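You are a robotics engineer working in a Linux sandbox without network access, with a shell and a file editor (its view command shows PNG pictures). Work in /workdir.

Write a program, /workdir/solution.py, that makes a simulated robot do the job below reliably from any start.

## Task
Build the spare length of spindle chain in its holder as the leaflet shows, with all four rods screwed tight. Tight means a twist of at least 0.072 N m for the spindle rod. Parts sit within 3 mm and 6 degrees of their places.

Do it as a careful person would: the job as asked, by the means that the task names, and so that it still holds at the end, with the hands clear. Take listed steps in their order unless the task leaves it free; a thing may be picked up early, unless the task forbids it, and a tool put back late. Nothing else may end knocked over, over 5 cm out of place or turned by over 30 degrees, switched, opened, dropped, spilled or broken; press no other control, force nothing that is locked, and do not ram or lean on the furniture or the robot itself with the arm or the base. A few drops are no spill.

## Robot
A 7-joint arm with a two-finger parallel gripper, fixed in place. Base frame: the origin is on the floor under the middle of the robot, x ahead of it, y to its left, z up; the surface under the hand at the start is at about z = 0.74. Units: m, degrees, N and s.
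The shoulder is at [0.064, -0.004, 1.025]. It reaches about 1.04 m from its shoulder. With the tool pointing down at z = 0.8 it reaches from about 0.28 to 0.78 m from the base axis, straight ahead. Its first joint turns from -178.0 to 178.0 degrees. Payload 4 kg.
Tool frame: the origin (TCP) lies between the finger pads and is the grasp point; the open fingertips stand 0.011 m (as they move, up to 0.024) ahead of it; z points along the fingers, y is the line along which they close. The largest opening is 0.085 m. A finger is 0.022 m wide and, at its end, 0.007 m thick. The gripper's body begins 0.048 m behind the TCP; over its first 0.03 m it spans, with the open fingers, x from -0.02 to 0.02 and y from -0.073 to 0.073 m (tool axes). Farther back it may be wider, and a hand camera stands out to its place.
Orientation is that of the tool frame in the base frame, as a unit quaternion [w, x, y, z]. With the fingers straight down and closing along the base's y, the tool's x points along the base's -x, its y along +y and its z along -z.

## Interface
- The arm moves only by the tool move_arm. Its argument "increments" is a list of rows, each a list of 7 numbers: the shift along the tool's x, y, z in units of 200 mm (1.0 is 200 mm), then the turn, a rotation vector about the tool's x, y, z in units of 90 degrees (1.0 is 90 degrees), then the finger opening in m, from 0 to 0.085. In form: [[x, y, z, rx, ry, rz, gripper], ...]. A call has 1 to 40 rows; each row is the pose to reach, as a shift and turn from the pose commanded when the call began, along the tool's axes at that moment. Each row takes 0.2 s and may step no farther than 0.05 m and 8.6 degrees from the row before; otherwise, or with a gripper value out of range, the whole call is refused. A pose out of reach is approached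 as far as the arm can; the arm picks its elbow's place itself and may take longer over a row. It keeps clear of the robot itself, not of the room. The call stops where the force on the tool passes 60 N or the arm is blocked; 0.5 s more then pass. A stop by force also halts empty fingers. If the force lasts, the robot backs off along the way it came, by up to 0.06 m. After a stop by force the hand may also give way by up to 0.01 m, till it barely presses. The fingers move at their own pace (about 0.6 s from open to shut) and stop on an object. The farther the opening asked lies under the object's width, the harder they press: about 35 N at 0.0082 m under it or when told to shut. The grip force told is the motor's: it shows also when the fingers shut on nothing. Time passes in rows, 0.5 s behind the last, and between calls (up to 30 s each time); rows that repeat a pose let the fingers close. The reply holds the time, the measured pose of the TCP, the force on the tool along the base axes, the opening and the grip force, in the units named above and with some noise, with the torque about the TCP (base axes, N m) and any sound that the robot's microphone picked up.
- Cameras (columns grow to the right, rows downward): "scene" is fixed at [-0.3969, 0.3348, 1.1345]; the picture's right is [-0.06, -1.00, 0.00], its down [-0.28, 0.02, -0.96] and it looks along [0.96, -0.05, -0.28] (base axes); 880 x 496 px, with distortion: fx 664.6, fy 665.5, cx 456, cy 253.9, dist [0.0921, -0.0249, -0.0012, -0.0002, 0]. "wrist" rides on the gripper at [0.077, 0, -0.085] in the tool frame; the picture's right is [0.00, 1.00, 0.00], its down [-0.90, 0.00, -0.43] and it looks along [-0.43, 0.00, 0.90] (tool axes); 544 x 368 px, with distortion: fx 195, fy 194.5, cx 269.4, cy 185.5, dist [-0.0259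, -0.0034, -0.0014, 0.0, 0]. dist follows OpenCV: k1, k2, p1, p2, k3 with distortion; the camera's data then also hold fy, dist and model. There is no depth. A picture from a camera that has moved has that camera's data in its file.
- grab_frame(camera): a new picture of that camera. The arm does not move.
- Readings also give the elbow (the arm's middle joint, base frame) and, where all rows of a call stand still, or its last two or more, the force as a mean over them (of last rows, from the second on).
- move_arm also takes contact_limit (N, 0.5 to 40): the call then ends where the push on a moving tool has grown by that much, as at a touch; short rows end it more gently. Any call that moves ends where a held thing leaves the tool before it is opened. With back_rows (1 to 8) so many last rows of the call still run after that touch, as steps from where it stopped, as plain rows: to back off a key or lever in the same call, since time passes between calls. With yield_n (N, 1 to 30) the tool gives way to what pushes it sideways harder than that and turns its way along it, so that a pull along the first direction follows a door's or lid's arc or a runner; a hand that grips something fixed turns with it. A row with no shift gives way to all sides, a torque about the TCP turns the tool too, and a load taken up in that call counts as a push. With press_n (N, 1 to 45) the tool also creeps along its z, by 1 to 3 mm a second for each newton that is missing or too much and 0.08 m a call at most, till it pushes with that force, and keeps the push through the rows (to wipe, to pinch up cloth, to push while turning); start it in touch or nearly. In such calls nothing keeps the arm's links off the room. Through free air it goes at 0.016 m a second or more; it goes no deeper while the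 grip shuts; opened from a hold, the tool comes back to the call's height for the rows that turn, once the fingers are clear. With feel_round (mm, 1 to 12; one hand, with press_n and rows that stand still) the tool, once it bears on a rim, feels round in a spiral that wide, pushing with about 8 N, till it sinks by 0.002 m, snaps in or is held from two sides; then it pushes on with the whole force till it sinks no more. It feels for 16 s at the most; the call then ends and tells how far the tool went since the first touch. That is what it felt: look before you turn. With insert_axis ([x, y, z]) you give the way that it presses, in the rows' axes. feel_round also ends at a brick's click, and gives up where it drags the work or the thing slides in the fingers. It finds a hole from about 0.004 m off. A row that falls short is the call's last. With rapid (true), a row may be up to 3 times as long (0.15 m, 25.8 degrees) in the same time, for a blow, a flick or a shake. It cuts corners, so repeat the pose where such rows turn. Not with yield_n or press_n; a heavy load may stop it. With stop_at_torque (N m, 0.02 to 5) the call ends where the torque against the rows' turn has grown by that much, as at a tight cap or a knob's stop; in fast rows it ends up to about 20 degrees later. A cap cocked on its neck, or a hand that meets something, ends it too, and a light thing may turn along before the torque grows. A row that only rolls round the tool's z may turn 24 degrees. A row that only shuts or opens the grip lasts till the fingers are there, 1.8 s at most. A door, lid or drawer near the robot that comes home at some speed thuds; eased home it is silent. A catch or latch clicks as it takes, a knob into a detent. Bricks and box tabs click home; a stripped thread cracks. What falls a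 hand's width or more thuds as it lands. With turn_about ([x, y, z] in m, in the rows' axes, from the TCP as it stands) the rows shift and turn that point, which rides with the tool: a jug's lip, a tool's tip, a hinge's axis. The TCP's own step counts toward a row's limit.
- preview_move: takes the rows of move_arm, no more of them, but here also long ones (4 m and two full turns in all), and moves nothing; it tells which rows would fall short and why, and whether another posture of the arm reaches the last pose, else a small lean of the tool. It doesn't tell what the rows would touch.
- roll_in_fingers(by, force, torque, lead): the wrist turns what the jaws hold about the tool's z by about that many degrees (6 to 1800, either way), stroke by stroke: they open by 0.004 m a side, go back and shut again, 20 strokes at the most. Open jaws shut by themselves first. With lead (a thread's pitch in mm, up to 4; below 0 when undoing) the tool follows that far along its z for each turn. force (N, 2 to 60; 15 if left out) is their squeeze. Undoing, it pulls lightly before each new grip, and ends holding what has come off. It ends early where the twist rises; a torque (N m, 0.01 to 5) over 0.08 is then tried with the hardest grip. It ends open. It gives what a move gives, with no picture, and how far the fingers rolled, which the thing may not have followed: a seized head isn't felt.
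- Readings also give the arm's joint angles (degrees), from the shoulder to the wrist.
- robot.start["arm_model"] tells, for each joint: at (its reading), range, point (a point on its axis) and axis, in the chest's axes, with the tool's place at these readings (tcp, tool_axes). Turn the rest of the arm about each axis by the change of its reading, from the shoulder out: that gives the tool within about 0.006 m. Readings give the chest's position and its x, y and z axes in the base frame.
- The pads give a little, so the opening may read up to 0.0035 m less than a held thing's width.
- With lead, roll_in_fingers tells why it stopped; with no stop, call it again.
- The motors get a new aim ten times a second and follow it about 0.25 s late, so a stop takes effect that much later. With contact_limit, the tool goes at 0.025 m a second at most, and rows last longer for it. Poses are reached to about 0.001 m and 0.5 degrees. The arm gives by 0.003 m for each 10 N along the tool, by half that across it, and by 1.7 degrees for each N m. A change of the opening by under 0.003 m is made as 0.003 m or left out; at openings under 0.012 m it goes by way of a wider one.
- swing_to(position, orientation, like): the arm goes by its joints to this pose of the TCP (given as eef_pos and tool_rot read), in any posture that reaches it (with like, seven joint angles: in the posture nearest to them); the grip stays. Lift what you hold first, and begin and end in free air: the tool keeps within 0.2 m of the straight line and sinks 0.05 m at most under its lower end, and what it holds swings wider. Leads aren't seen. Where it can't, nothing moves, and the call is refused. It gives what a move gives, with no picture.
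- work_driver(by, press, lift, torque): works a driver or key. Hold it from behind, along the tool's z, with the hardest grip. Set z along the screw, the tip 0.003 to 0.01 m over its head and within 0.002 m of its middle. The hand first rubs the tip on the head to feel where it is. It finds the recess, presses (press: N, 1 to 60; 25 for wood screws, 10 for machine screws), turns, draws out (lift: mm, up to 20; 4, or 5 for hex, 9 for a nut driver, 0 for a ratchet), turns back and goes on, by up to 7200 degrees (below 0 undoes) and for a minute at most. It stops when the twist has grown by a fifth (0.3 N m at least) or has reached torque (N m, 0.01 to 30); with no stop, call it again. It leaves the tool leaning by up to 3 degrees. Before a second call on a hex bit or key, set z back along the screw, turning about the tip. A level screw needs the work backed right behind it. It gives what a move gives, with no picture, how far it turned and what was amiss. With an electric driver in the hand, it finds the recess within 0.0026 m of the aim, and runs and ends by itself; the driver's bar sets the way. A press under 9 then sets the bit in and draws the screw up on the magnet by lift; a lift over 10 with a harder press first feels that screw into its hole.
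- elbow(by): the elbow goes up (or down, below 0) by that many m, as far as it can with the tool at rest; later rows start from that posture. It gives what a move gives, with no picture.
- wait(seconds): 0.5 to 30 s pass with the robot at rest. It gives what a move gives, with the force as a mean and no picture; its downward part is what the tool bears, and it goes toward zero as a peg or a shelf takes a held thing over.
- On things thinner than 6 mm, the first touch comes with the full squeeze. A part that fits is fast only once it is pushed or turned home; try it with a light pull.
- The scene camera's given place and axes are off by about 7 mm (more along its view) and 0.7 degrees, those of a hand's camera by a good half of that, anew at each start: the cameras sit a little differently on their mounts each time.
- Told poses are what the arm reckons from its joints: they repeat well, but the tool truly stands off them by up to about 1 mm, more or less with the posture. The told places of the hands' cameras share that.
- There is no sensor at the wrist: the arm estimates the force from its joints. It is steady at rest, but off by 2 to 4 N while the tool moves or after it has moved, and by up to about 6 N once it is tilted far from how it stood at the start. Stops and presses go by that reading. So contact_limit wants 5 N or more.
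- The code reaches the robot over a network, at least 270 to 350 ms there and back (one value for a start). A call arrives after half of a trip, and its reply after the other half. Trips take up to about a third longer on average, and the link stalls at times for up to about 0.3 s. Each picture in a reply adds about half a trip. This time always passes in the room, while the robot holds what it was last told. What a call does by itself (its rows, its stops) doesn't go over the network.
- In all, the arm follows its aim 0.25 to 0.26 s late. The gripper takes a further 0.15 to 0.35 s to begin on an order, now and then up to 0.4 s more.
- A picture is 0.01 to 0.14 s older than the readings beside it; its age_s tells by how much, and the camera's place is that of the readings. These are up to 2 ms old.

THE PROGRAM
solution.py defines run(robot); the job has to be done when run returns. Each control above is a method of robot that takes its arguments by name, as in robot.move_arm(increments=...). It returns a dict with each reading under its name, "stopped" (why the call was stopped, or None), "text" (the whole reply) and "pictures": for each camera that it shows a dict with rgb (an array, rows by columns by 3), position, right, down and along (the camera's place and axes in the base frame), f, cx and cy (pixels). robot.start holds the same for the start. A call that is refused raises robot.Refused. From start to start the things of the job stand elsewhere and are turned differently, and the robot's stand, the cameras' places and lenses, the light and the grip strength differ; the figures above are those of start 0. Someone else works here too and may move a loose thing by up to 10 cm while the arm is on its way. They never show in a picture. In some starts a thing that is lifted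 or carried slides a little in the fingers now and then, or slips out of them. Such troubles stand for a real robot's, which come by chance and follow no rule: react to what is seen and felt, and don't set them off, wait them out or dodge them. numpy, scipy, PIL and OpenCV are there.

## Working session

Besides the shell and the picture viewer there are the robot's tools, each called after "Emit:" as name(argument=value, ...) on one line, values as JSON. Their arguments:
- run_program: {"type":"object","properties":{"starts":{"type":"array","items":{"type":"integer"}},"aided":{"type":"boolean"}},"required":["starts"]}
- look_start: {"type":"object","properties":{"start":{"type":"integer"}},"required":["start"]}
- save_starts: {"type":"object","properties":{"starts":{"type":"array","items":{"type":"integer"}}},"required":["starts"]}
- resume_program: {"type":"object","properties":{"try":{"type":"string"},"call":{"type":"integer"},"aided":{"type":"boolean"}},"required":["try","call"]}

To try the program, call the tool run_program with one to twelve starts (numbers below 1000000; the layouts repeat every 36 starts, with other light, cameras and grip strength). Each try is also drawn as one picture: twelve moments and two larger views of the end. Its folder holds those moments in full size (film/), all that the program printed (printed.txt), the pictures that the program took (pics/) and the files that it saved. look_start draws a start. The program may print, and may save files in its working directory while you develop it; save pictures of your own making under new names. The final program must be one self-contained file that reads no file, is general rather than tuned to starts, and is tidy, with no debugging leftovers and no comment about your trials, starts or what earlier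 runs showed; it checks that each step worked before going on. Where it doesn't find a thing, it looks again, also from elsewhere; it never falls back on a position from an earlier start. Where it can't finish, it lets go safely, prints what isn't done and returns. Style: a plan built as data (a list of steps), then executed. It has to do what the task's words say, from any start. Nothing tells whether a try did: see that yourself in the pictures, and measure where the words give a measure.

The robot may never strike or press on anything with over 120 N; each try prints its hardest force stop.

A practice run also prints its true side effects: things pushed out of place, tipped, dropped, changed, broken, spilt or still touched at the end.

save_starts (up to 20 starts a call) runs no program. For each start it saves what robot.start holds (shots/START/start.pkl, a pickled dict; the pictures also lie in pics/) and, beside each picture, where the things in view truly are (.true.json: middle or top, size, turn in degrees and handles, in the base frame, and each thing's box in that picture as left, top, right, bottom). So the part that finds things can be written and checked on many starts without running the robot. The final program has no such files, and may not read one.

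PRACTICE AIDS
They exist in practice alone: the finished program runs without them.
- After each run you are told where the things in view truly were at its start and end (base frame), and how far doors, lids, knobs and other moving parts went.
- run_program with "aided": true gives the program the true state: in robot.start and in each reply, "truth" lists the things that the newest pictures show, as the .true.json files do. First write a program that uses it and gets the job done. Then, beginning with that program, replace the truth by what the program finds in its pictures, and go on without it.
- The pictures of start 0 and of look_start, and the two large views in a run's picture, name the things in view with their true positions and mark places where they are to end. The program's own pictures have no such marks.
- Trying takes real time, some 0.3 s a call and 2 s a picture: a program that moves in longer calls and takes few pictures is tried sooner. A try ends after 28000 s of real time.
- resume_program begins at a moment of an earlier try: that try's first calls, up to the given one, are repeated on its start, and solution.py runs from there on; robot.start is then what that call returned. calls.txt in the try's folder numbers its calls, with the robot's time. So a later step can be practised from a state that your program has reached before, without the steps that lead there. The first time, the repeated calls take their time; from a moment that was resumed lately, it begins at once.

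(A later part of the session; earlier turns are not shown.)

```bash
cd /workdir; cat src/c_*.py src/d_*.py
```

```text
# ---------------------------------------------------------------- the hand camera

def sample(image, pixels):
    flat = pixels.reshape(-1, 2).astype(np.float32)
    padded = np.resize(flat, (-(-len(flat) // 1024), 1024, 2))
    values = cv2.remap(image, padded, None, cv2.INTER_LINEAR, borderMode=cv2.BORDER_REPLICATE)
    return values.reshape(-1, *image.shape[2:])[:len(flat)].reshape(pixels.shape[:-1] + image.shape[2:])


def told_pose(picture):
    u, _, v = np.linalg.svd(np.array([picture['right'], picture['down'], picture['along']]).T)
    return Pose(picture['position'], u @ v)


class Camera:
    """What is known of the hand camera: its told mount and the correction found for it.

    The correction holds a shift, a turn, a change of the focal length and one of the centre.
    """

    def __init__(self):
        self.correction = np.zeros(9)
        self.mounts = []

    def note_mount(self, tool, picture):
        mount = tool.inverse() @ told_pose(picture)
        self.mounts.append(np.r_[mount.p, rotvec(mount.R)])

    @property
    def told_mount(self):
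        return Pose().nudged(np.mean(self.mounts, 0))

    @property
    def mount(self):
        return self.told_mount.nudged(self.correction)


class View:
    """One picture of the hand camera, with the maps that the measurements use."""

    def __init__(self, picture, camera, opening):
        self.camera, self.opening, self.told = camera, opening, told_pose(picture)
        self.focal = np.array([picture['f'], picture.get('fy', picture['f'])])
        self.centre = np.array([picture['cx'], picture['cy']])
        self.dist = picture.get('dist', np.zeros(5))
        self.rgb = np.asarray(picture['rgb'])
        image = cv2.GaussianBlur(self.rgb.astype(np.float32), (0, 0), 0.6)
        red, green, blue = np.log(np.moveaxis(image, 2, 0) + 6)
        greenish = (green - red > 0.3) & (blue - green < 0.08)
        mat = np.median(image[greenish], 0) if greenish.sum() > 500 else np.array([50.0, 115.0, 90.0])
        mat_red, mat_green, mat_blue = np.log(mat + 6)
        self.bare = (np.clip(((green - red) / (mat_green - mat_red) - 0.3) / 0.45, 0, 1)
                     * np.clip((0.3 - (blue - green) + (mat_blue - mat_green)) / 0.12, 0, 1)).astype(np.float32)
        self.light = np.log((image.mean(2) + 6) / (mat.mean() + 6)).astype(np.float32)
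        self.warmth = (red - blue - 0.25 * (mat_red - mat_blue)).astype(np.float32)
        tone = np.sqrt((image + 6) / np.float32(mat.mean() + 6))
        tone = np.dstack([tone, 1.5 * (tone[..., 1] - tone[..., 0])])
        gx, gy = (cv2.Sobel(tone, cv2.CV_32F, *order, ksize=3) / 8 for order in ((1, 0), (0, 1)))
        self.slopes = np.dstack([(gx * gx).sum(2), (gx * gy).sum(2), (gy * gy).sum(2)]) / 3

    @property
    def eye(self):
        return self.told.nudged(self.camera.correction)

    @property
    def tool(self):
        return self.told @ self.camera.told_mount.inverse()

    def project(self, points):
        x, y, z = np.moveaxis(self.eye.into(points), -1, 0)
        x, y = (np.clip(value / np.maximum(z, 1e-3), -1.7, 1.7) for value in (x, y))
        k1, k2, p1, p2, k3 = self.dist
        rr = np.minimum(x * x + y * y, 3.6)
        gain = 1 + rr * (k1 + rr * (k2 + rr * k3))
        bent = np.stack([x * gain + 2 * p1 * x * y + p2 * (rr + 2 * x * x),
                         y * gain + p1 * (rr + 2 * y * y) + 2 * p2 * x * y], -1)
        return bent * self.focal * (1 + self.camera.correction[6]) + self.centre + self.camera.correction[7:]

    def in_frame(self, pixels, border=4):
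        return ((pixels > border) & (pixels < np.array(self.rgb.shape[1::-1]) - 1 - border)).all(-1)

    def past_hand(self, points, margin=0.7 * MM):
        """Whether the line of sight to each point misses the fingers and the gripper's body."""
        tool = self.tool
        start = tool.into(self.eye.p)
        ray = tool.into(points) - start
        ray = np.where(abs(ray) < 1e-9, 1e-9, ray)
        free = np.ones(points.shape[:-1], bool)
        for low, high in hand_boxes(self.opening)[:-2]:
            a, b = (low - margin - start) / ray, (high + margin - start) / ray
            free &= np.maximum(np.minimum(a, b).max(-1), 0) > np.minimum(np.maximum(a, b).min(-1), 1)
        return free

    def edge_strength(self, pixels, normals):
        xx, xy, yy = np.moveaxis(sample(self.slopes, pixels), -1, 0)
        nx, ny = normals[..., 0], normals[..., 1]
        return np.sqrt(np.maximum(xx * nx * nx + 2 * xy * nx * ny + yy * ny * ny, 0))


# ---------------------------------------------------------------- fitting shapes to edges

CLEAR_EDGE = 0.03
SIGHT_STEPS = np.r_[0.6, 1.2, 2, 3:20:1.5, 20:60:3, 60:170:5] * MM


class Contour:
    """The edges of a shape that one view can see, and where the picture has them."""

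    def __init__(self, view, shape, pose, hiders=(), above=-np.inf):
        self.view = view
        points, tangents = shape.edges(pose.into(view.eye.p))
        world = pose.out(points)
        sight = view.eye.p - world
        steps = (sight / length(sight)[:, None])[:, None] * SIGHT_STEPS[:, None]
        lines = world[:, None] + steps
        hidden = shape.contains(pose.into(lines)).any(1)
        if shape.black:
            hidden |= shape.contains(pose.into(world[:, None] - steps)).any(1)
        for thing in hiders:
            hidden |= thing.shape.contains(thing.pose.into(lines)).any(1)
        pixels = view.project(world)
        keep = ~hidden & view.past_hand(world) & view.in_frame(pixels) & (world[:, 2] > above)
        along = view.project(pose.out(points + 0.1 * MM * tangents)) - pixels
        self.points = points[keep]
        self.normals = (along[:, ::-1] * [1, -1] / (length(along)[:, None] + 1e-12))[keep]
        self.targets, self.weights = pixels[keep], np.zeros(keep.sum())

    def pixels(self, pose):
        return self.view.project(pose.out(self.points))

    def snap(self, pose, reach):
        """Find the picture's edge for each point, at most reach pixels from where it should be."""
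        if not len(self.points):
            return
        pixels, offsets = self.pixels(pose), np.arange(-reach - 0.5, reach + 0.6, 0.5)
        strength = self.view.edge_strength(pixels[:, None] + offsets[:, None] * self.normals[:, None],
                                           self.normals[:, None])
        before, here, after = strength[:, :-2], strength[:, 1:-1], strength[:, 2:]
        merit = np.sqrt(here) * np.exp(-0.7 * (offsets[1:-1] / reach) ** 2) * ((here >= before) & (here > after))
        pick = np.arange(len(pixels)), merit.argmax(1)
        near = offsets[1:-1][pick[1]]
        a, b, c = (self.view.edge_strength(pixels + (near + step)[:, None] * self.normals, self.normals)
                   for step in (-0.8, 0, 0.8))
        offset = near + 0.8 * np.clip(0.5 * (a - c) / np.minimum(a - 2 * b + c, -1e-6), -0.6, 0.6)
        self.targets = pixels + offset[:, None] * self.normals
        self.weights = np.clip(b / CLEAR_EDGE - 0.3, 0, 1) * (merit[pick] > 0)

    def misses(self, pose):
        return ((self.pixels(pose) - self.targets) * self.normals).sum(1)


def refine(contours, place, values, spread, scale):
    """One robust least-squares step on the contours' misses, with a Gaussian prior round 0.

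    place turns the values into the shape's pose; misses far over scale (pixels) count little.
    A view counts as a dozen measurements, since the errors along one edge go together.
    """
    def misses(trial):
        pose = place(trial)
        return np.concatenate([contour.misses(pose) for contour in contours])

    free = np.flatnonzero(spread)
    trust = np.concatenate([contour.weights * min(1, 12 / max(1, len(contour.weights))) for contour in contours])
    miss = misses(values)
    slope = np.stack([(misses(values + step) - miss) * 1e3 for step in np.diag(spread)[free] * 1e-3], 1)
    change = np.zeros(len(free))
    for _ in range(4):
        weight = trust / 0.25 ** 2 / (1 + ((miss + slope @ change) / scale) ** 2)
        change = -np.linalg.solve(slope.T @ (slope * weight[:, None]) + np.eye(len(free)),
                                  slope.T @ (weight * miss) + values[free] / spread[free])
    values = values.copy()
    values[free] += change * spread[free]
    return values


def converge(contours, place, values, spread, reaches):
    for reach in reaches:
        for contour in contours:
            contour.snap(place(values), reach)
        values = refine(contours, place, values, spread, 0.3 * reach)
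    return values


def agreement(contours, pose):
    """The share of the contours' points that lie on a clear edge of the pictures."""
    for contour in contours:
        contour.snap(pose, 1.5)
    hits = np.concatenate([contour.weights * (abs(contour.misses(pose)) < 0.9) for contour in contours])
    return hits.sum() / max(len(hits), 12)


def fit(views, shape, pose, spread, search=(), frame=None, **sight):
    """The pose at which a shape's edges match the pictures best, and how well they match.

    spread tells how far the pose may be off, as shifts (mm) and turns (degrees) in its own axes
    or those of frame; search lists (axis, range, step) in the same units for a coarse search first.
    """
    units, frame = np.repeat([MM, DEG], 3), frame or pose
    within = frame.inverse() @ pose

    def place(values):
        return frame.nudged(values) @ within

    def contours_at(values):
        return [Contour(view, shape, place(values), **sight) for view in views]

    values = np.zeros(6)
    contours = contours_at(values)
    if sum(len(contour.points) for contour in contours) < 8:
        return pose, 0.0
    if search:
        axes = [axis for axis, _, _ in search]
        grid = np.stack(np.meshgrid(*(np.arange(-far, far + step / 2, step) for _, far, step in search)), -1)
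        grid = grid.reshape(-1, len(axes)) * units[axes]
        merit = np.zeros(len(grid))
        for contour in (contour for contour in contours if len(contour.points)):
            pixels = contour.pixels(pose)
            slope = np.stack([contour.pixels(place(np.eye(6)[axis] * 1e-4)) - pixels for axis in axes]) * 1e4
            strength = contour.view.edge_strength(pixels + np.tensordot(grid, slope, 1), contour.normals)
            merit += np.tanh(strength / (2 * CLEAR_EDGE)).sum(1)
        merit *= 1 - 0.02 * ((grid / (np.array(spread) * units)[axes]) ** 2).sum(1)
        values[axes] = grid[merit.argmax()]
        contours = contours_at(values)
    values = converge(contours, place, values, np.array(spread) * units, (2.5, 2.0))
    contours = contours_at(values)
    values = converge(contours, place, values, np.array(spread) * units, (1.5, 1.5))
    return place(values), agreement(contours, place(values))


def sight_holder(view, guess):
    """Where one picture puts the holder, from a guess that may be some centimetres off."""
    return fit([view], HOLDER_BLOCK, guess, (20, 20, 10, 0, 0, 6),
               search=((0, 27, 1.5), (1, 27, 1.5), (2, 16, 8), (5, 7.5, 1.5)))


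def calibrate(camera, near_views, far_views, holder):
    """Fit the camera's correction and the holder's pose together; returns that pose and its match."""
    spread = np.r_[np.array([6, 6, 10]) * MM, [1 * DEG] * 3, 0.002, 0.6, 0.6,
                   np.array([30, 30, 1]) * MM, 0, 0, 10 * DEG]
    origin = holder.at_height(SURFACE_GUESS + HOLDER_TOP)

    def place(values):
        camera.correction = values[:9]
        return origin.nudged(values[9:])

    values, contours = np.zeros(15), []
    for view in near_views:
        sighted, _ = sight_holder(view, place(values))
        contours.append(Contour(view, HOLDER, sighted))
        contours[-1].snap(sighted, 1.5)
    for scale in (20, 6, 2, 1):
        values = refine(contours, place, values, spread, scale)
    for views, reaches in ((near_views, (3, 2)), (near_views + far_views, (3, 2)), (near_views + far_views, (1.5, 1.5))):
        contours = [Contour(view, HOLDER, place(values)) for view in views]
        values = converge(contours, place, values, spread, reaches)
    return place(values), agreement(contours, place(values))


# ---------------------------------------------------------------- finding things on the bench

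class Chart:
    """Views laid over a level grid round a pose, so that what lies at a given height lines up."""

    def __init__(self, views, origin, half_x, half_y, cell):
        self.views, self.origin, self.cell = views, origin, cell
        x, y = np.meshgrid(np.arange(-half_x, half_x, cell), np.arange(-half_y, half_y, cell))
        self.points = origin.out(np.stack([x, y, 0 * x], -1))
        self.layers = {}

    def weight(self, view, points):
        """How much a view counts at each point: near and steep views count most."""
        coarse = points[::4, ::4]
        seen = view.past_hand(coarse, 3 * MM) & view.in_frame(view.project(coarse), 8)
        sight = view.eye.p - coarse
        weight = seen * (sight[..., 2] / length(sight)) ** 2 * (0.2 / length(sight)) ** 2
        return cv2.resize(weight.astype(np.float32), points.shape[1::-1])

    def looks(self, height):
        points = self.points + UP * height
        for view in self.views:
            yield self.weight(view, points), sample(np.dstack([1 - view.bare, view.light, view.warmth]),
                                                    view.project(points))

    def layer(self, height):
        """Means over the views of cover (0 for bare mat), light and warmth, and where any view sees."""
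        if height not in self.layers:
            total, weights = 0, 1e-6
            for weight, values in self.looks(height):
                total, weights = total + weight[..., None] * values, weights + weight
            self.layers[height] = (*np.moveaxis(total / weights[..., None], -1, 0), weights > 0.01)
        return self.layers[height]

    def mean_over(self, image, region, size, yaw=0.0):
        """The mean of a map over region(x, y) (mm, within size), turned by yaw, round each cell."""
        count = int(size * MM / self.cell) + 1
        x, y = np.meshgrid(*[np.arange(-count, count + 1) * self.cell / MM] * 2)
        kernel = region(x * np.cos(yaw) + y * np.sin(yaw), y * np.cos(yaw) - x * np.sin(yaw)).astype(np.float32)
        return cv2.filter2D(np.ascontiguousarray(image, np.float32), -1, kernel / kernel.sum())

    def peaks(self, score, least, apart):
        """Local bests of a score map, best first, as (row, column)."""
        size = 2 * int(apart / self.cell) + 1
        best = (score >= cv2.dilate(score, np.ones((size, size), np.uint8))) & (score > least)
        return sorted(map(tuple, np.argwhere(best)), key=lambda at: -score[at])

    def best_turned(self, rate, step, period=np.pi):
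        """The best score over all yaws of a thing that looks alike after period, and its yaw."""
        yaws = np.arange(0, period - 1e-6, step)
        scores = np.stack([rate(yaw) for yaw in yaws])
        return scores.max(0), yaws[scores.argmax(0)] + self.origin.yaw


def ramp(value, low, high):
    return np.clip((value - low) / (high - low), 0, 1)


def band(inner, outer, half_x=0.0, half_y=0.0):
    """The region between two distances from a point, a line or a rectangle."""
    def region(x, y):
        off = np.hypot(np.maximum(abs(x) - half_x, 0), np.maximum(abs(y) - half_y, 0))
        return (off >= inner) & (off <= outer)
    return region


def spot(at, radius):
    return lambda x, y: np.hypot(x - at, y) <= radius


def holder_candidates(view):
    """Poses at which a picture shows a cool grey slab of the holder's size on the mat."""
    chart = Chart([view], upright([*view.tool.p[:2], SURFACE_GUESS]), 0.6, 0.6, 3 * MM)
    cover, light, warmth, seen = chart.layer(HOLDER_TOP)
    steel = seen * cover * ramp(light, -0.6, -0.2) * ramp(warmth, 0.25, 0.1) + 0.4 * ~seen
    bare = seen * (1 - cover) + 0.4 * ~seen
    score, yaws = chart.best_turned(lambda yaw: chart.mean_over(steel, band(0, 0, 86, 27), 92, yaw)
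                                    * chart.mean_over(bare, band(7, 17, 90, 30), 114, yaw), 5 * DEG)
    return [upright(chart.points[at] + UP * HOLDER_TOP, yaws[at]) for at in chart.peaks(score, 0.35, 0.06)[:3]]


def ring_score(chart, height, bore, radius):
    """How much each cell looks like the middle of a light ring with a dark bore."""
    cover, light, _, seen = chart.layer(height)
    face, size = band(bore + 0.6, radius - 0.8), radius + 7
    contrast = chart.mean_over(light, face, size) - chart.mean_over(light, band(0, bore - 1.2), size)
    covered = chart.mean_over(cover, face, size)
    around = chart.mean_over(cover, band(radius + 2.5, radius + 6), size)
    even = np.min([chart.mean_over(cover, lambda x, y: face(x, y) & (x > abs(y)), size, quarter * np.pi / 2)
                   for quarter in range(4)], 0)
    return seen * ramp(contrast, 0.03, 0.45) * ramp(even, 0.2, 0.8) * ramp(covered - around, 0.1, 0.65)


def plate_score(chart, yaw):
    """How much each cell looks like the middle of a dark, cool plate on a lighter, warmer rest."""
    cover, light, warmth, seen = chart.layer(REST_HEIGHT + 3 * MM)

    def mean(image, region):
        return chart.mean_over(image, region, 32, yaw)

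    def contrast(image, inner, half_x):
        sides = [mean(image, lambda x, y: (abs(x) < half_x) & (abs(y - at) < 2)) for at in (-11, 11)]
        return np.minimum(*sides) - mean(image, inner)

    holes = np.mean([mean(light, spot(x, 2)) for x in ENDS], 0) - mean(light, band(0, 5, 7))
    return (seen * ramp(contrast(light, band(0, 6, HALF_PITCH), 24), 0.1, 0.8) * ramp(holes, -0.2, 0.2)
            * ramp(contrast(warmth, band(0, 5, 7), 12), 0.02, 0.25) * ramp(mean(cover, band(9, 13, 7)), 0.4, 0.8))


def link_score(chart, kind, yaw):
    """How much each cell looks like the middle of a link that stands on the mat."""
    cover, light, _, seen = chart.layer(3 * MM if kind == 'pin link' else 17 * MM)

    def mean(image, region):
        return chart.mean_over(image, region, 32, yaw)

    face = band(0, 5.5, 7)
    body = ramp(mean(cover, band(0, 6, HALF_PITCH)) - mean(cover, band(9, 13, HALF_PITCH)), 0.2, 0.8)
    body *= seen * ramp(mean(cover, face), 0.5, 0.9) * ramp(mean(light, face), 0.75, 0.45)
    if kind == 'inner link':
        rims = [mean(light, lambda x, y: band(4, 6)(x - at, y)) - mean(light, spot(at, 2.2)) for at in ENDS]
        return body * ramp(np.minimum(*rims), -0.1, 0.15)
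    tip_cover, tip_light, _, _ = chart.layer(PIN_HEIGHT - 2 * MM)
    tips = [mean(tip_cover * ramp(tip_light, -0.35, 0.2), spot(x, 2)) for x in ENDS]
    return body * ramp(np.minimum(*tips), 0.0, 0.4)


def rod_score(chart):
    """How much each cell looks like the axis of a black rod that stands in the rack."""
    levels = []
    for height in (0.045, 0.07, 0.095):
        cover, light, _, seen = chart.layer(height)
        dark = seen * cover * ramp(light, -0.15, -0.5)
        levels.append(chart.mean_over(dark, band(0, 3), 16) - 0.7 * chart.mean_over(dark, band(10, 15), 16))
    return ramp(np.min(levels, 0), 0.15, 0.7)


def standing_claims(chart, kind):
    """The spots of a chart that look most like a part of this kind as it is laid out."""
    cover, _, _, seen = chart.layer(3 * MM)
    bare = seen * (1 - cover)
    foot, yaws = np.zeros((2, *cover.shape))
    if kind == 'spindle rod':
        foot, score = ROD_FOOT_IN_RACK * (chart.mean_over(bare, band(10, 15), 16) < 0.4), rod_score(chart)
    elif kind == 'spindle collar':
        score = ring_score(chart, 22 * MM, 4.0, 10.0)
    elif kind == 'steel bush':
        score = ring_score(chart, 17 * MM, 3.4, 6.5)
    elif kind == 'outer plate':
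        foot += REST_HEIGHT
        score, yaws = chart.best_turned(lambda yaw: plate_score(chart, yaw), 10 * DEG)
    else:
        score, yaws = chart.best_turned(lambda yaw: link_score(chart, kind, yaw), 10 * DEG)
    on_mat = ramp(chart.mean_over(bare, band(0, 70), 70), 0.1, 0.35)
    score = cv2.GaussianBlur((score * on_mat).astype(np.float32), (0, 0), 0.7)
    return [Thing(kind, upright(chart.points[at] + UP * foot[at], yaws[at]), score=score[at])
            for at in chart.peaks(score, 0.15, 8 * MM)[:9]]


def dropped_claims(now, before, kind, rest, lift):
    """The spots where two charts from the same viewpoints differ by a part that rests so, lift high."""
    cloud = rest.out(SHAPES[kind].cloud)
    middle = Pose(-(cloud.min(0) + cloud.max(0)) / 2 * [1, 1, 0])
    cloud, height = middle.out(cloud), lift + cloud[:, 2].mean()
    total, weights = 0, 1e-6
    for (weight, new), (old_weight, old) in zip(now.looks(height), before.looks(height)):
        weight = np.minimum(weight, old_weight)
        change = np.maximum(new[..., 0] - old[..., 0], 1.5 * abs(new[..., 1] - old[..., 1]))
        total, weights = total + weight * np.log(np.clip(change, 0.1, 1)), weights + weight
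    change = np.exp(total / weights) * (weights > 0.01)

    def mean(inner, outer, yaw):
        def region(x, y):
            gap = footprint_gap(np.stack([x, y], -1) * MM, cloud) / MM
            return (gap >= inner) & (gap <= outer)
        return now.mean_over(change, region, length(cloud[:, :2]).max() / MM + 10, yaw)

    score, yaws = now.best_turned(lambda yaw: ramp(mean(0, 1, yaw) - mean(5, 9, yaw), 0.05, 0.6), 10 * DEG, 2 * np.pi)
    flips = (0, np.pi) if kind in ('pin link', 'spindle rod') and rest.lean else (0,)
    return [Thing(kind, upright(now.points[at] + UP * lift, yaws[at] + flip) @ middle @ rest, rest, score[at])
            for at in now.peaks(score, 0.15, 12 * MM)[:6] for flip in flips]


def best_views(views, point, count=3):
    def worth(view):
        sight = view.eye.p - point
        seen = view.past_hand(point, 4 * MM) and view.in_frame(view.project(point), 12)
        return seen * sight[2] ** 2 / length(sight) ** 4
    return sorted(views, key=worth)[-count:]


def measure(views, thing, far=3):
    """Fit a thing that rests within far (mm) of where it is thought to; returns the match."""
    in_rack = thing.kind == 'spindle rod' and not thing.lying
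    thing.pose, match = fit(views, thing.shape, thing.pose, (far, far, 0, 0, 0, 6 * thing.turns),
                            search=((0, far, 0.75), (1, far, 0.75), (5, 9, 3))[:2 + thing.turns], frame=thing.base,
                            above=thing.pose.p[2] + RACK_HEIGHT - ROD_FOOT_IN_RACK if in_rack else -np.inf)
    return match


def measure_propped(views, thing):
    """Fit a thing whose height and slope are unknown; for that freedom its match counts less."""
    along, slope_step = (9, 2) if thing.kind == 'spindle rod' else (3, 6)
    search = ((0, along, 1.5), (1, 3, 1.5), (2, 9, 1.5), (4, 24, slope_step), (5, 6, 3))[:3 + 2 * thing.turns]
    spread = (5, 5, 10, 8 * (not thing.shape.round), 25 * thing.turns, 6 * thing.turns)
    thing.pose, match = fit(views, thing.shape, thing.pose, spread, search, thing.base)
    return 0.85 * match


def footprint_gap(points, cloud):
    """The level distance from each point to the nearest point of a cloud."""
    return cKDTree(cloud[:, :2]).query(points[..., :2])[0]


def rated(views, claims, measure):
    """Those of the claims that the edges in the views bear out, measured and scored."""
    for thing in claims:
        match = measure(best_views(views, thing.base.p), thing)
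        thing.score = np.sqrt(thing.score) * match * (0.7 if thing.kind == 'steel bush' else 1)
        if match > 0.4:
            yield thing


def dropped_parts(views, old_views, kind, near):
    """What may be a part that has dropped near a pose on the mat, lying free or propped on something."""
    now, before = (Chart(each, near, 0.2, 0.2, 1.25 * MM) for each in (views[:len(old_views)], old_views))
    for rest in [FALLEN[kind]] + [Pose()] * (kind not in ('outer plate', 'spindle rod')):
        yield from rated(views, dropped_claims(now, before, kind, rest, 0), measure)
        yield from rated(views, dropped_claims(now, before, kind, rest, 11 * MM), measure_propped)
```

```bash
cd /workdir; cat src/e_*.py src/f_*.py src/g_*.py src/h_*.py
```

```text
# ---------------------------------------------------------------- keeping clear of things

AMPLE = 12 * MM


def box_gap(points, boxes):
    """The least distance between points and boxes; below 0 where a point lies inside one."""
    if not len(points):
        return np.inf
    excess = np.maximum(boxes[:, 0] - points[:, None], points[:, None] - boxes[:, 1])
    return (length(np.maximum(excess, 0)) + np.minimum(excess.max(-1), 0)).min()


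class Bench:
    """What stands on the bench: the holder, the loose and the built parts, and all else."""

    def __init__(self, holder, views):
        self.holder = holder
        self.surface = holder.raised(-HOLDER_TOP)
        self.loose, self.built, self.missed, self.mishaps = [], [], [], []
        self.mat = self.scenery = np.zeros((0, 3))
        self.first_views = views

    def take_stock(self, views, wanted):
        """Find the wanted number of parts of each kind, and what else is in the way."""
        chart = Chart(views, self.surface, 0.5, 0.32, 1.25 * MM)
        found = [thing for thing in self.loose if measure(best_views(views, thing.base.p), thing, 1.5) > 0.6]
        for kind in wanted:
            found += rated(views, standing_claims(chart, kind), measure)
        for kind, place in self.mishaps:
            found += dropped_parts(views, self.first_views, kind, place) if wanted[kind] else []
        for thing in found:
            thing.score /= 1 + sum(length(thing.pose.p - other.pose.p) < 8 * MM for other in self.missed)
            thing.score *= (abs(self.holder.into(thing.base.p)[:2]) > CHAIN_HALF).any()
        self.loose = []
        for thing in sorted(found, key=lambda thing: -thing.score):
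            if (thing.score > 0.15 and self.count(thing.kind) < wanted[thing.kind]
                    and all(footprint_gap(thing.cloud, other.cloud).min() > 2 * MM for other in self.loose)):
                self.loose.append(thing)
        self.mat, self.scenery = self.carve(Chart(views, self.surface, 0.6, 0.45, 4 * MM))

    def note_mishap(self, kind, point):
        """Remember to look for a dropped part of this kind round a point."""
        if all(kind != other or length((place.p - point)[:2]) > 0.1 for other, place in self.mishaps):
            self.mishaps.append((kind, Pose(point).at_height(self.surface.p[2])))

    def count(self, kind):
        return sum(thing.kind == kind for thing in self.loose)

    def carve(self, chart):
        """Points of open mat, and points on what is neither mat nor a known thing nor seen through.

        Narrow patches are taken for low things such as the rack, wide ones for steep slopes
        such as the leaflet; what lies under the plates is no higher than they are.
        """
        def see_through(height):
            return np.any([(weight > 0.003) & (values[..., 0] < 0.3) for weight, values in chart.looks(height)], 0)

        mat = cv2.morphologyEx(see_through(0).astype(np.uint8), cv2.MORPH_OPEN, np.ones((2, 2), np.uint8))
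        solid = cv2.fillConvexPoly(np.zeros_like(mat), cv2.convexHull(cv2.findNonZero(mat)), 1) > mat
        solid &= (abs(self.holder.into(chart.points)[..., :2]) > HOLDER_HALF + 7 * MM).any(-1)
        ceiling = np.maximum(0.035, 2.5 * chart.cell * cv2.distanceTransform(solid.astype(np.uint8), cv2.DIST_L2, 3))
        for thing in self.loose:
            gap = footprint_gap(chart.points, thing.cloud)
            if thing.kind == 'outer plate' and self.perched(thing):
                ceiling[gap < 0.04] = REST_HEIGHT
            elif thing.lying or not self.perched(thing):
                solid &= gap > 9 * MM
        heights = np.r_[8, 13, 20, 27, 34:220:10] * MM
        levels = []
        for height in heights:
            solid = cv2.morphologyEx((solid & (ceiling >= height) & ~see_through(height)).astype(np.uint8),
                                     cv2.MORPH_OPEN, np.ones((3, 3), np.uint8)) > 0
            levels.append(solid)
        inner = binary_erosion(np.array(levels[:1] + levels))[1:]
        layer, row, column = np.nonzero(np.array(levels) & ~inner)
        open_mat = binary_erosion(mat, iterations=6)[::4, ::4]
        return chart.points[::4, ::4][open_mat], chart.points[row, column] + UP * heights[layer, None]

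    def perched(self, thing):
        return thing.base.p[2] > self.surface.p[2] + 2 * MM or thing.base.lean > 3 * DEG

    def free_spots(self):
        """Spots of open mat, the roomiest near the holder first."""
        room = np.minimum(footprint_gap(self.mat, self.obstacles()), 0.07)
        return self.mat[np.argsort(0.1 * length(self.mat - self.holder.p) - room)]

    def obstacles(self, but=None):
        face = np.mgrid[-88:89:8, -28:29:7, :1].reshape(3, -1).T * MM
        clouds = [thing.cloud for thing in self.loose + self.built if thing is not but]
        return np.vstack([self.scenery, self.holder.out(HOLDER.cloud), self.holder.out(face), *clouds])


def clearance(obstacles, tool, opening, load=None):
    """How near the hand and its load (a Thing in the tool frame) come to the obstacles."""
    points = tool.into(obstacles)
    x, y, z = points.T
    near = (abs(y) < 0.095) & (z < 0.04) & ((abs(x) < 0.035) | (z < -0.065) & (abs(x) < 0.12))
    gap = box_gap(points[near], hand_boxes(opening))
    if load:
        cloud, points = load.shape.cloud, load.pose.into(points)
        gap = min(gap, box_gap(points[length(points[:, :2]) < 0.04], np.array([[cloud.min(0), cloud.max(0)]])))
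    return min(gap, AMPLE)


def route(arm, obstacles, goal, load=None):
    """Waypoints up, across and down to a goal: the lowest way that is clear, else the clearest."""
    start, opening, ways = arm.aim, max(arm.opening, arm.grip), []
    obstacles = obstacles[length((obstacles - (start.p + goal.p) / 2)[:, :2]) < length(goal.p - start.p) / 2 + 0.3]
    aside = np.cross(UP, level(goal.p - start.p))

    def poses_along(*points):
        return [pose for a, b in zip(points, points[1:]) for pose in arm.way(a, b, 0.015)]

    def room(poses):
        return min(clearance(obstacles, pose, opening, load) for pose in poses)

    def leg_room(end, top):
        """A leg may come as near to things as its lower end already is."""
        return room(poses_along(end, top)) + AMPLE + 1 * MM - room([end])

    for rise in np.arange(0, 0.2, 0.02):
        first, last = (arm.pulled_in(end.at_height(max(start.p[2], goal.p[2]) + rise)) for end in (start, goal))
        legs, straight = min(leg_room(start, first), leg_room(goal, last)), arm.way(first, last)
        for offset in (0, 0.07, -0.07):
            points = [first, arm.pulled_in(straight[len(straight) // 2].shifted(aside * offset)), last]
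            poses = poses_along(*points)
            gap = min(legs, room(poses)) - 6 * MM * (not all(map(arm.passes, poses)))
            if gap >= AMPLE:
                return points + [goal]
            ways.append((gap - 0.01 * rise, points + [goal]))
    gap, points = max(ways, key=lambda way: way[0])
    if gap < 0:
        raise Trouble('there is no clear way')
    return points


# ---------------------------------------------------------------- choosing a grasp

@dataclass(frozen=True)
class Grip:
    """A way to hold a part, in mm of its base: the width there and where the fingertips lie."""
    width: float
    height: float
    lengthwise: bool = False
    aside: float = 0.0
    lowest: float = 1.5         # for the low corner of a leaning fingertip
    highest: float = np.inf     # for the middle of a fingertip

    def tip_height(self, tilt, floor=-np.inf):
        return max(self.height, max(self.lowest, floor) + 11 * np.sin(abs(tilt)))

    def tool(self, tilt, floor=-np.inf):
        """The tool's pose in the part's base; no fingertip goes below floor."""
        yaw = np.pi / 2 * self.lengthwise
        axes, tips = hand_axes(yaw, tilt), turn(UP * yaw) @ [self.aside, 0, self.tip_height(tilt, floor)] * MM
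        return Pose(tips - axes[:, 2] * fingertip(self.width * MM), axes)


SPIGOT, SHAFT = Grip(6, 102, True), Grip(10, 93, True)
GRIPS = {
    'pin link': (Grip(41, 12.5, True, lowest=12.5),),
    'inner link': (Grip(14, 1.5), Grip(14, 1.5, aside=8), Grip(14, 1.5, aside=-8), Grip(49, 1.5, True),
                   Grip(49, 12.2, True)),
    'steel bush': (Grip(13, 6), Grip(13, 6, aside=7), Grip(13, 6, aside=-7)),
    'outer plate': (Grip(49, -5, True, lowest=-5.5, highest=1),),
    'spindle rod': (SPIGOT,),
    'spindle collar': (Grip(20, 8), Grip(20, 14), Grip(20, 8, aside=5), Grip(20, 8, aside=-5)),
}
PRESSES = {
    'pin link': Grip(28, 31, True), 'inner link': Grip(8, 17), 'steel bush': Grip(9, 17),
    'outer plate': Grip(8, 3), 'spindle rod': Grip(0, 133, True), 'spindle collar': Grip(12, 22),
}
LYING_GRIPS = {     # widths, and where along the part they lie
    'pin link': ((41, 0),), 'inner link': ((49, 0),), 'steel bush': ((13, 0),), 'spindle collar': ((20, 0),),
    'spindle rod': ((10, 0), (10, -20), (10, -40), (14, -68), (6, 40)),
}
TILTS = np.array([0, 10, 18, 25, 32, -10, -20]) * DEG
STEEP_TILTS = np.array([55, -40]) * DEG
LOOK_HEIGHT = 45 * MM


@dataclass
class Grasp:
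    thing: Thing
    width: float
    spin: float
    within: Pose
    opening: float
    merit: float = 0.0

    @property
    def tool(self):
        return self.thing.base.spun(self.spin) @ self.within


def hand_fits(arm, bench, tool, opening):
    """Whether the arm reaches a pose and the way down to it, with the hand's body over the mat."""
    return (arm.reaches(tool) and arm.reaches(tool.raised(LOOK_HEIGHT + 10 * MM))
            and lowest_points(tool, opening)[1] > bench.surface.p[2] + AMPLE)


def grasps(bench, thing, steep):
    """All ways to take a thing, each with a merit for its plainness.

    Steep grasps lean over the upper end of a lying part, so that a quarter turn stands it up.
    """
    floor = (bench.surface.p[2] - thing.base.p[2]) / MM + 0.5
    grips = GRIPS[thing.kind] if not thing.lying else [
        Grip(width, 4.5 - min(width, 8) / 2, aside=along, lowest=0.5)
        for width, along in LYING_GRIPS[thing.kind][:1 if steep else None]]
    for (rank, grip), tilt, spin, play in product(enumerate(grips), STEEP_TILTS if steep else TILTS,
                                                  np.arange(0, 360, 180 if thing.turns else 15) * DEG, (5, 3)):
        grasp = Grasp(thing, grip.width * MM, spin, grip.tool(tilt, floor), (grip.width + 2 * play) * MM,
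                      (1.5 * (play - 5) - 3 * (rank > 0) - 0.15 * abs(tilt) / DEG * (not steep)) * MM)
        if grip.tip_height(tilt, floor) <= grip.highest and (
                not steep or thing.kind in EITHER_END_UP or grasp.tool.R[:, 2] @ thing.pose.R[:, 2] < 0):
            yield grasp


def best_grasp(arm, bench, thing, steep=False, failed=()):
    """The plainest grasp that the arm reaches with room for the open hand, or None.

    Grasps like those that failed (poses of the tool) count for less.
    """
    obstacles = bench.obstacles(but=thing)
    obstacles = obstacles[(length(obstacles - thing.base.p) < 0.3) & (obstacles[:, 2] > thing.base.p[2] + 1 * MM)]
    options, best = list(grasps(bench, thing, steep)), None
    for grasp in options:
        tool = grasp.tool
        grasp.merit -= 0.01 * abs(arm.twist(tool)) / DEG * MM + sum(
            3 * MM + 5 * MM * (length(rotvec(tool.R.T @ other.R)) < 20 * DEG)
            for other in failed if length(other.p - tool.p) < 25 * MM)
    for grasp in sorted(options, key=lambda grasp: -grasp.merit):
        if best and grasp.merit + AMPLE <= best.merit:
            break
        if hand_fits(arm, bench, grasp.tool, grasp.opening):
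            low, high = (clearance(obstacles, grasp.tool.raised(rise), grasp.opening) for rise in (0, LOOK_HEIGHT))
            grasp.merit += min(low, high) + 2 * min(min(low, high) - 2 * MM, 0)
            if low > -3 * MM and high > 0 and (not best or grasp.merit > best.merit):
                best = grasp
    return best


# ---------------------------------------------------------------- looking about

SURVEY_HEIGHT = 0.205
SURVEY = [(along * way, across) for across, way in ((0.09, 1), (-0.11, -1)) for along in (-0.3, -0.1, 0.1, 0.3)]
WIDER_SURVEY = [(along * way, across) for across, way in ((-0.2, 1), (-0.03, -1), (0.13, 1))
                for along in (-0.4, -0.2, 0, 0.2, 0.4)]
CLOSE_LOOKS = np.array([(90, 0), (45, 25), (0, 0), (-45, -12), (-90, 10)]) * DEG


class Eyes:
    """Takes the hand camera to where it can see, and takes the pictures."""

    def __init__(self, robot, arm):
        self.robot, self.arm, self.camera = robot, arm, Camera()

    def view(self, picture):
        self.camera.note_mount(self.arm.pose, picture)
        return View(picture, self.camera, self.arm.opening)

    def look(self):
        return self.view(self.robot.grab_frame(camera='wrist')['pictures']['wrist'])

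    def look_down_on(self, spot, z):
        """A view from as nearly over a spot as the arm gets with the tool at height z."""
        self.arm.rise_to(z)
        outward = (spot - self.arm.shoulder) * [1, 1, 0]
        for pull in np.arange(0, 1, 0.05):
            over = spot - pull * outward * (1 - 0.45 / length(outward))
            for tilt in np.array([20, 30, 10, 0]) * DEG:
                axes = hand_axes(self.arm.bearing(spot), tilt)
                pose = Pose(over - axes @ self.camera.mount.p, axes).at_height(z)
                if self.arm.reaches(pose):
                    self.arm.move(pose, grip=0.085)
                    return self.look()
        raise Trouble('no viewpoint is within reach')

    def find_holder(self):
        """The holder's rough pose, its y axis away from the robot, and a view from over it."""
        view = self.view(self.robot.start['pictures']['wrist'])
        height, bearing = self.arm.pose.p[2], self.arm.bearing(self.arm.pose.p)
        self.arm.straighten()
        for swing in np.array([0, -30, 30, -60, 60, -90, 90]) * DEG:
            for guess in holder_candidates(view):
                view = self.look_down_on(guess.p, SURFACE_GUESS + SURVEY_HEIGHT)
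                guess = min(holder_candidates(view) or [guess], key=lambda pose: length(pose.p - guess.p))
                holder, match = sight_holder(view, guess)
                if match > 0.85:
                    backward = holder.R[:, 1] @ (holder.p - self.arm.shoulder) < 0
                    return holder.spun(np.pi * backward), view
            view = self.look_down_on(upright(self.arm.shoulder, bearing + swing).out([0.5, 0, 0]), height)
        raise Trouble('the holder is not to be seen')

    def survey(self, holder, stations):
        return [self.look_down_on(holder.out([along, across, 0]), holder.p[2] - HOLDER_TOP + SURVEY_HEIGHT)
                for along, across in stations]

    def circle(self, holder):
        """Near views of the holder from all sides, for the calibration."""
        poses = [Pose(holder.p + UP * 0.1, hand_axes(self.arm.bearing(holder.p) + yaw, tilt))
                 for yaw, tilt in CLOSE_LOOKS]
        self.arm.move(poses[0].at_height(self.arm.aim.p[2]))
        return [self.look() for pose in poses if self.arm.reaches(pose) and self.arm.move(pose)]


# ---------------------------------------------------------------- handling parts

LET_GO = 3 * MM


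class Hands:
    """Picks parts up, carries them, stands them up and sets them down."""

    def __init__(self, arm, eyes, bench):
        self.arm, self.eyes, self.bench = arm, eyes, bench
        self.load, self.width, self.failed = None, 0.0, []

    def travel(self, goal):
        self.arm.go(*route(self.arm, self.bench.obstacles(), goal, self.load))

    def plan_grasp(self, thing, steep=False):
        return best_grasp(self.arm, self.bench, thing, steep, self.failed)

    def fetch(self, kind):
        """Take an upright part of this kind; where only fallen ones are left, stand one up first."""
        things = [thing for thing in self.bench.loose if thing.kind == kind]
        options = [grasp for grasp in map(self.plan_grasp, things) if grasp]
        grasp = max(options, default=None, key=lambda grasp: (
            not grasp.thing.lying, grasp.merit - 0.02 * length(grasp.thing.pose.p - self.bench.holder.p)))
        self.pick(self.plan_grasp(self.stand_up(grasp.thing)) if grasp and grasp.thing.lying else grasp)

    def stand_up(self, thing):
        """Turn a lying part upright; if the hand cannot lean there, first lay it where it can."""
        def roomy(lying):
            grasp = self.plan_grasp(lying, steep=True)
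            return grasp and grasp.merit > 6 * MM

        if self.bench.perched(thing) or not roomy(thing):
            self.pick(self.plan_grasp(thing))
            thing = self.put_down(thing.rest, roomy)
        self.pick(self.plan_grasp(thing, steep=True))
        if self.load.pose.R[2, 2] > 0:
            self.load.pose = self.load.pose.nudged([0, 0, self.load.shape.cloud[:, 2].max(), np.pi, 0, 0])
        return self.put_down()

    def pick(self, grasp):
        if not grasp:
            raise Trouble('no such part is to be seen within reach')
        arm, thing = self.arm, grasp.thing
        self.failed.append(grasp.tool)
        arm.grip = max(grasp.opening, 0.04)
        self.travel(grasp.tool.raised(LOOK_HEIGHT))
        before = thing.pose  # dev
        match = measure([self.eyes.look()], thing, 4)
        note('look', before.inverse() @ thing.pose, match, grasp.width / MM, round(grasp.tool.lean / DEG), round(grasp.merit / MM), round(arm.twist(grasp.tool) / DEG))
        if match < (0.5 if thing.score > 0.4 else 0.4):
            self.bench.missed.append(thing)
            raise Trouble(f'the {thing.kind} is no longer where it was')
        arm.grip = grasp.opening
        arm.settle(grasp.tool.raised(LOOK_HEIGHT - 10 * MM))
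        self.reach_down(grasp)
        arm.set_grip(0)
        note('grip', arm.opening, arm.reading['finger_force'])
        if not -4 * MM < arm.opening - grasp.width < 2 * MM:
            arm.set_grip(grasp.opening)
            raise Trouble(f'the fingers missed the {thing.kind}')
        self.failed.pop()
        self.bench.loose.remove(thing)
        base = arm.pose.inverse() @ thing.base.spun(0 if thing.lying else grasp.spin)
        self.load, self.width = Thing(thing.kind, base.shifted([0, -base.p[1], 0]) @ thing.rest), grasp.width
        if not thing.lying and thing.kind != 'spindle rod':
            self.measure_load(self.eyes.look(), (1, 0.5, 0, 0, 0, 3))
        arm.go(arm.aim.raised(LOOK_HEIGHT))

    def reach_down(self, grasp):
        """Lower the open fingers round a part; where they have to graze the mat, feel for it."""
        arm, tool, mat = self.arm, grasp.tool, self.bench.surface.p[2]
        grazes = lowest_points(tool, grasp.width)[0] < mat + 1.2 * MM
        swing = lowest_points(tool, grasp.opening)[0] - lowest_points(tool, grasp.width)[0]
        touched = arm.lower(arm.aim.at_height(tool.p[2] - grazes * (swing + 8 * MM)), step=(2 if grazes else 4) * MM)
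        note('reach', touched, tool.inverse() @ arm.pose, swing / MM)
        if touched and arm.pose.p[2] > tool.p[2] + 3 * MM:
            raise Trouble(f'the fingers met something beside the {grasp.thing.kind}')
        if grazes:
            arm.go(arm.aim.raised(swing + 0.5 * MM))

    def measure_load(self, view, spread, search=()):
        """Fit the held part; the spread is in level axes with x across the pads and z down."""
        load, tool = self.load, view.tool
        spread = np.array(spread, float) * [1, 1, 1, 1, 1, not load.shape.round]
        frame = Pose(tool.out([0, 0, fingertip(self.arm.opening) - 8 * MM]),
                     hand_axes(np.arctan2(tool.R[0, 1], -tool.R[1, 1])))
        pose, match = fit([view], load.shape, tool @ load.pose, spread, search, frame)
        note('load', frame.inverse() @ pose @ (tool @ load.pose).inverse() @ frame, match)
        if match > 0.4:
            load.pose = tool.inverse() @ pose

    def release(self, play=LET_GO):
        self.load = None
        self.arm.set_grip(self.width + 2 * play)

    def put_down(self, rest=Pose(), suits=lambda thing: True):
        """Set the held part on open mat, resting in the given way, at a place that suits."""
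        arm, load, obstacles = self.arm, self.load, self.bench.obstacles()
        opening = self.width + 10 * MM
        yaws = np.arange(0, 360, 15) * DEG
        for spot in self.bench.free_spots()[:150]:
            things = [Thing(load.kind, upright(spot, yaw) @ rest, rest) for yaw in yaws]
            for thing in sorted(things, key=lambda thing: abs(arm.twist(thing.pose @ load.pose.inverse()))):
                tool = thing.pose @ load.pose.inverse()
                if (hand_fits(arm, self.bench, tool, opening) and clearance(obstacles, tool, opening, load) >= AMPLE
                        and suits(thing)):
                    self.travel(tool.raised(25 * MM))
                    arm.lower(tool.raised(-15 * MM))
                    note('put', tool.p, tool.inverse() @ arm.pose, round(tool.lean / DEG), round(arm.twist(tool) / DEG))
                    arm.move(arm.aim.raised(1 * MM))
                    self.release(5 * MM)
                    self.bench.loose.append(thing)
                    arm.go(arm.aim.raised(LOOK_HEIGHT))
                    return thing
        raise Trouble(f'there is no room to put the {load.kind} down')
```

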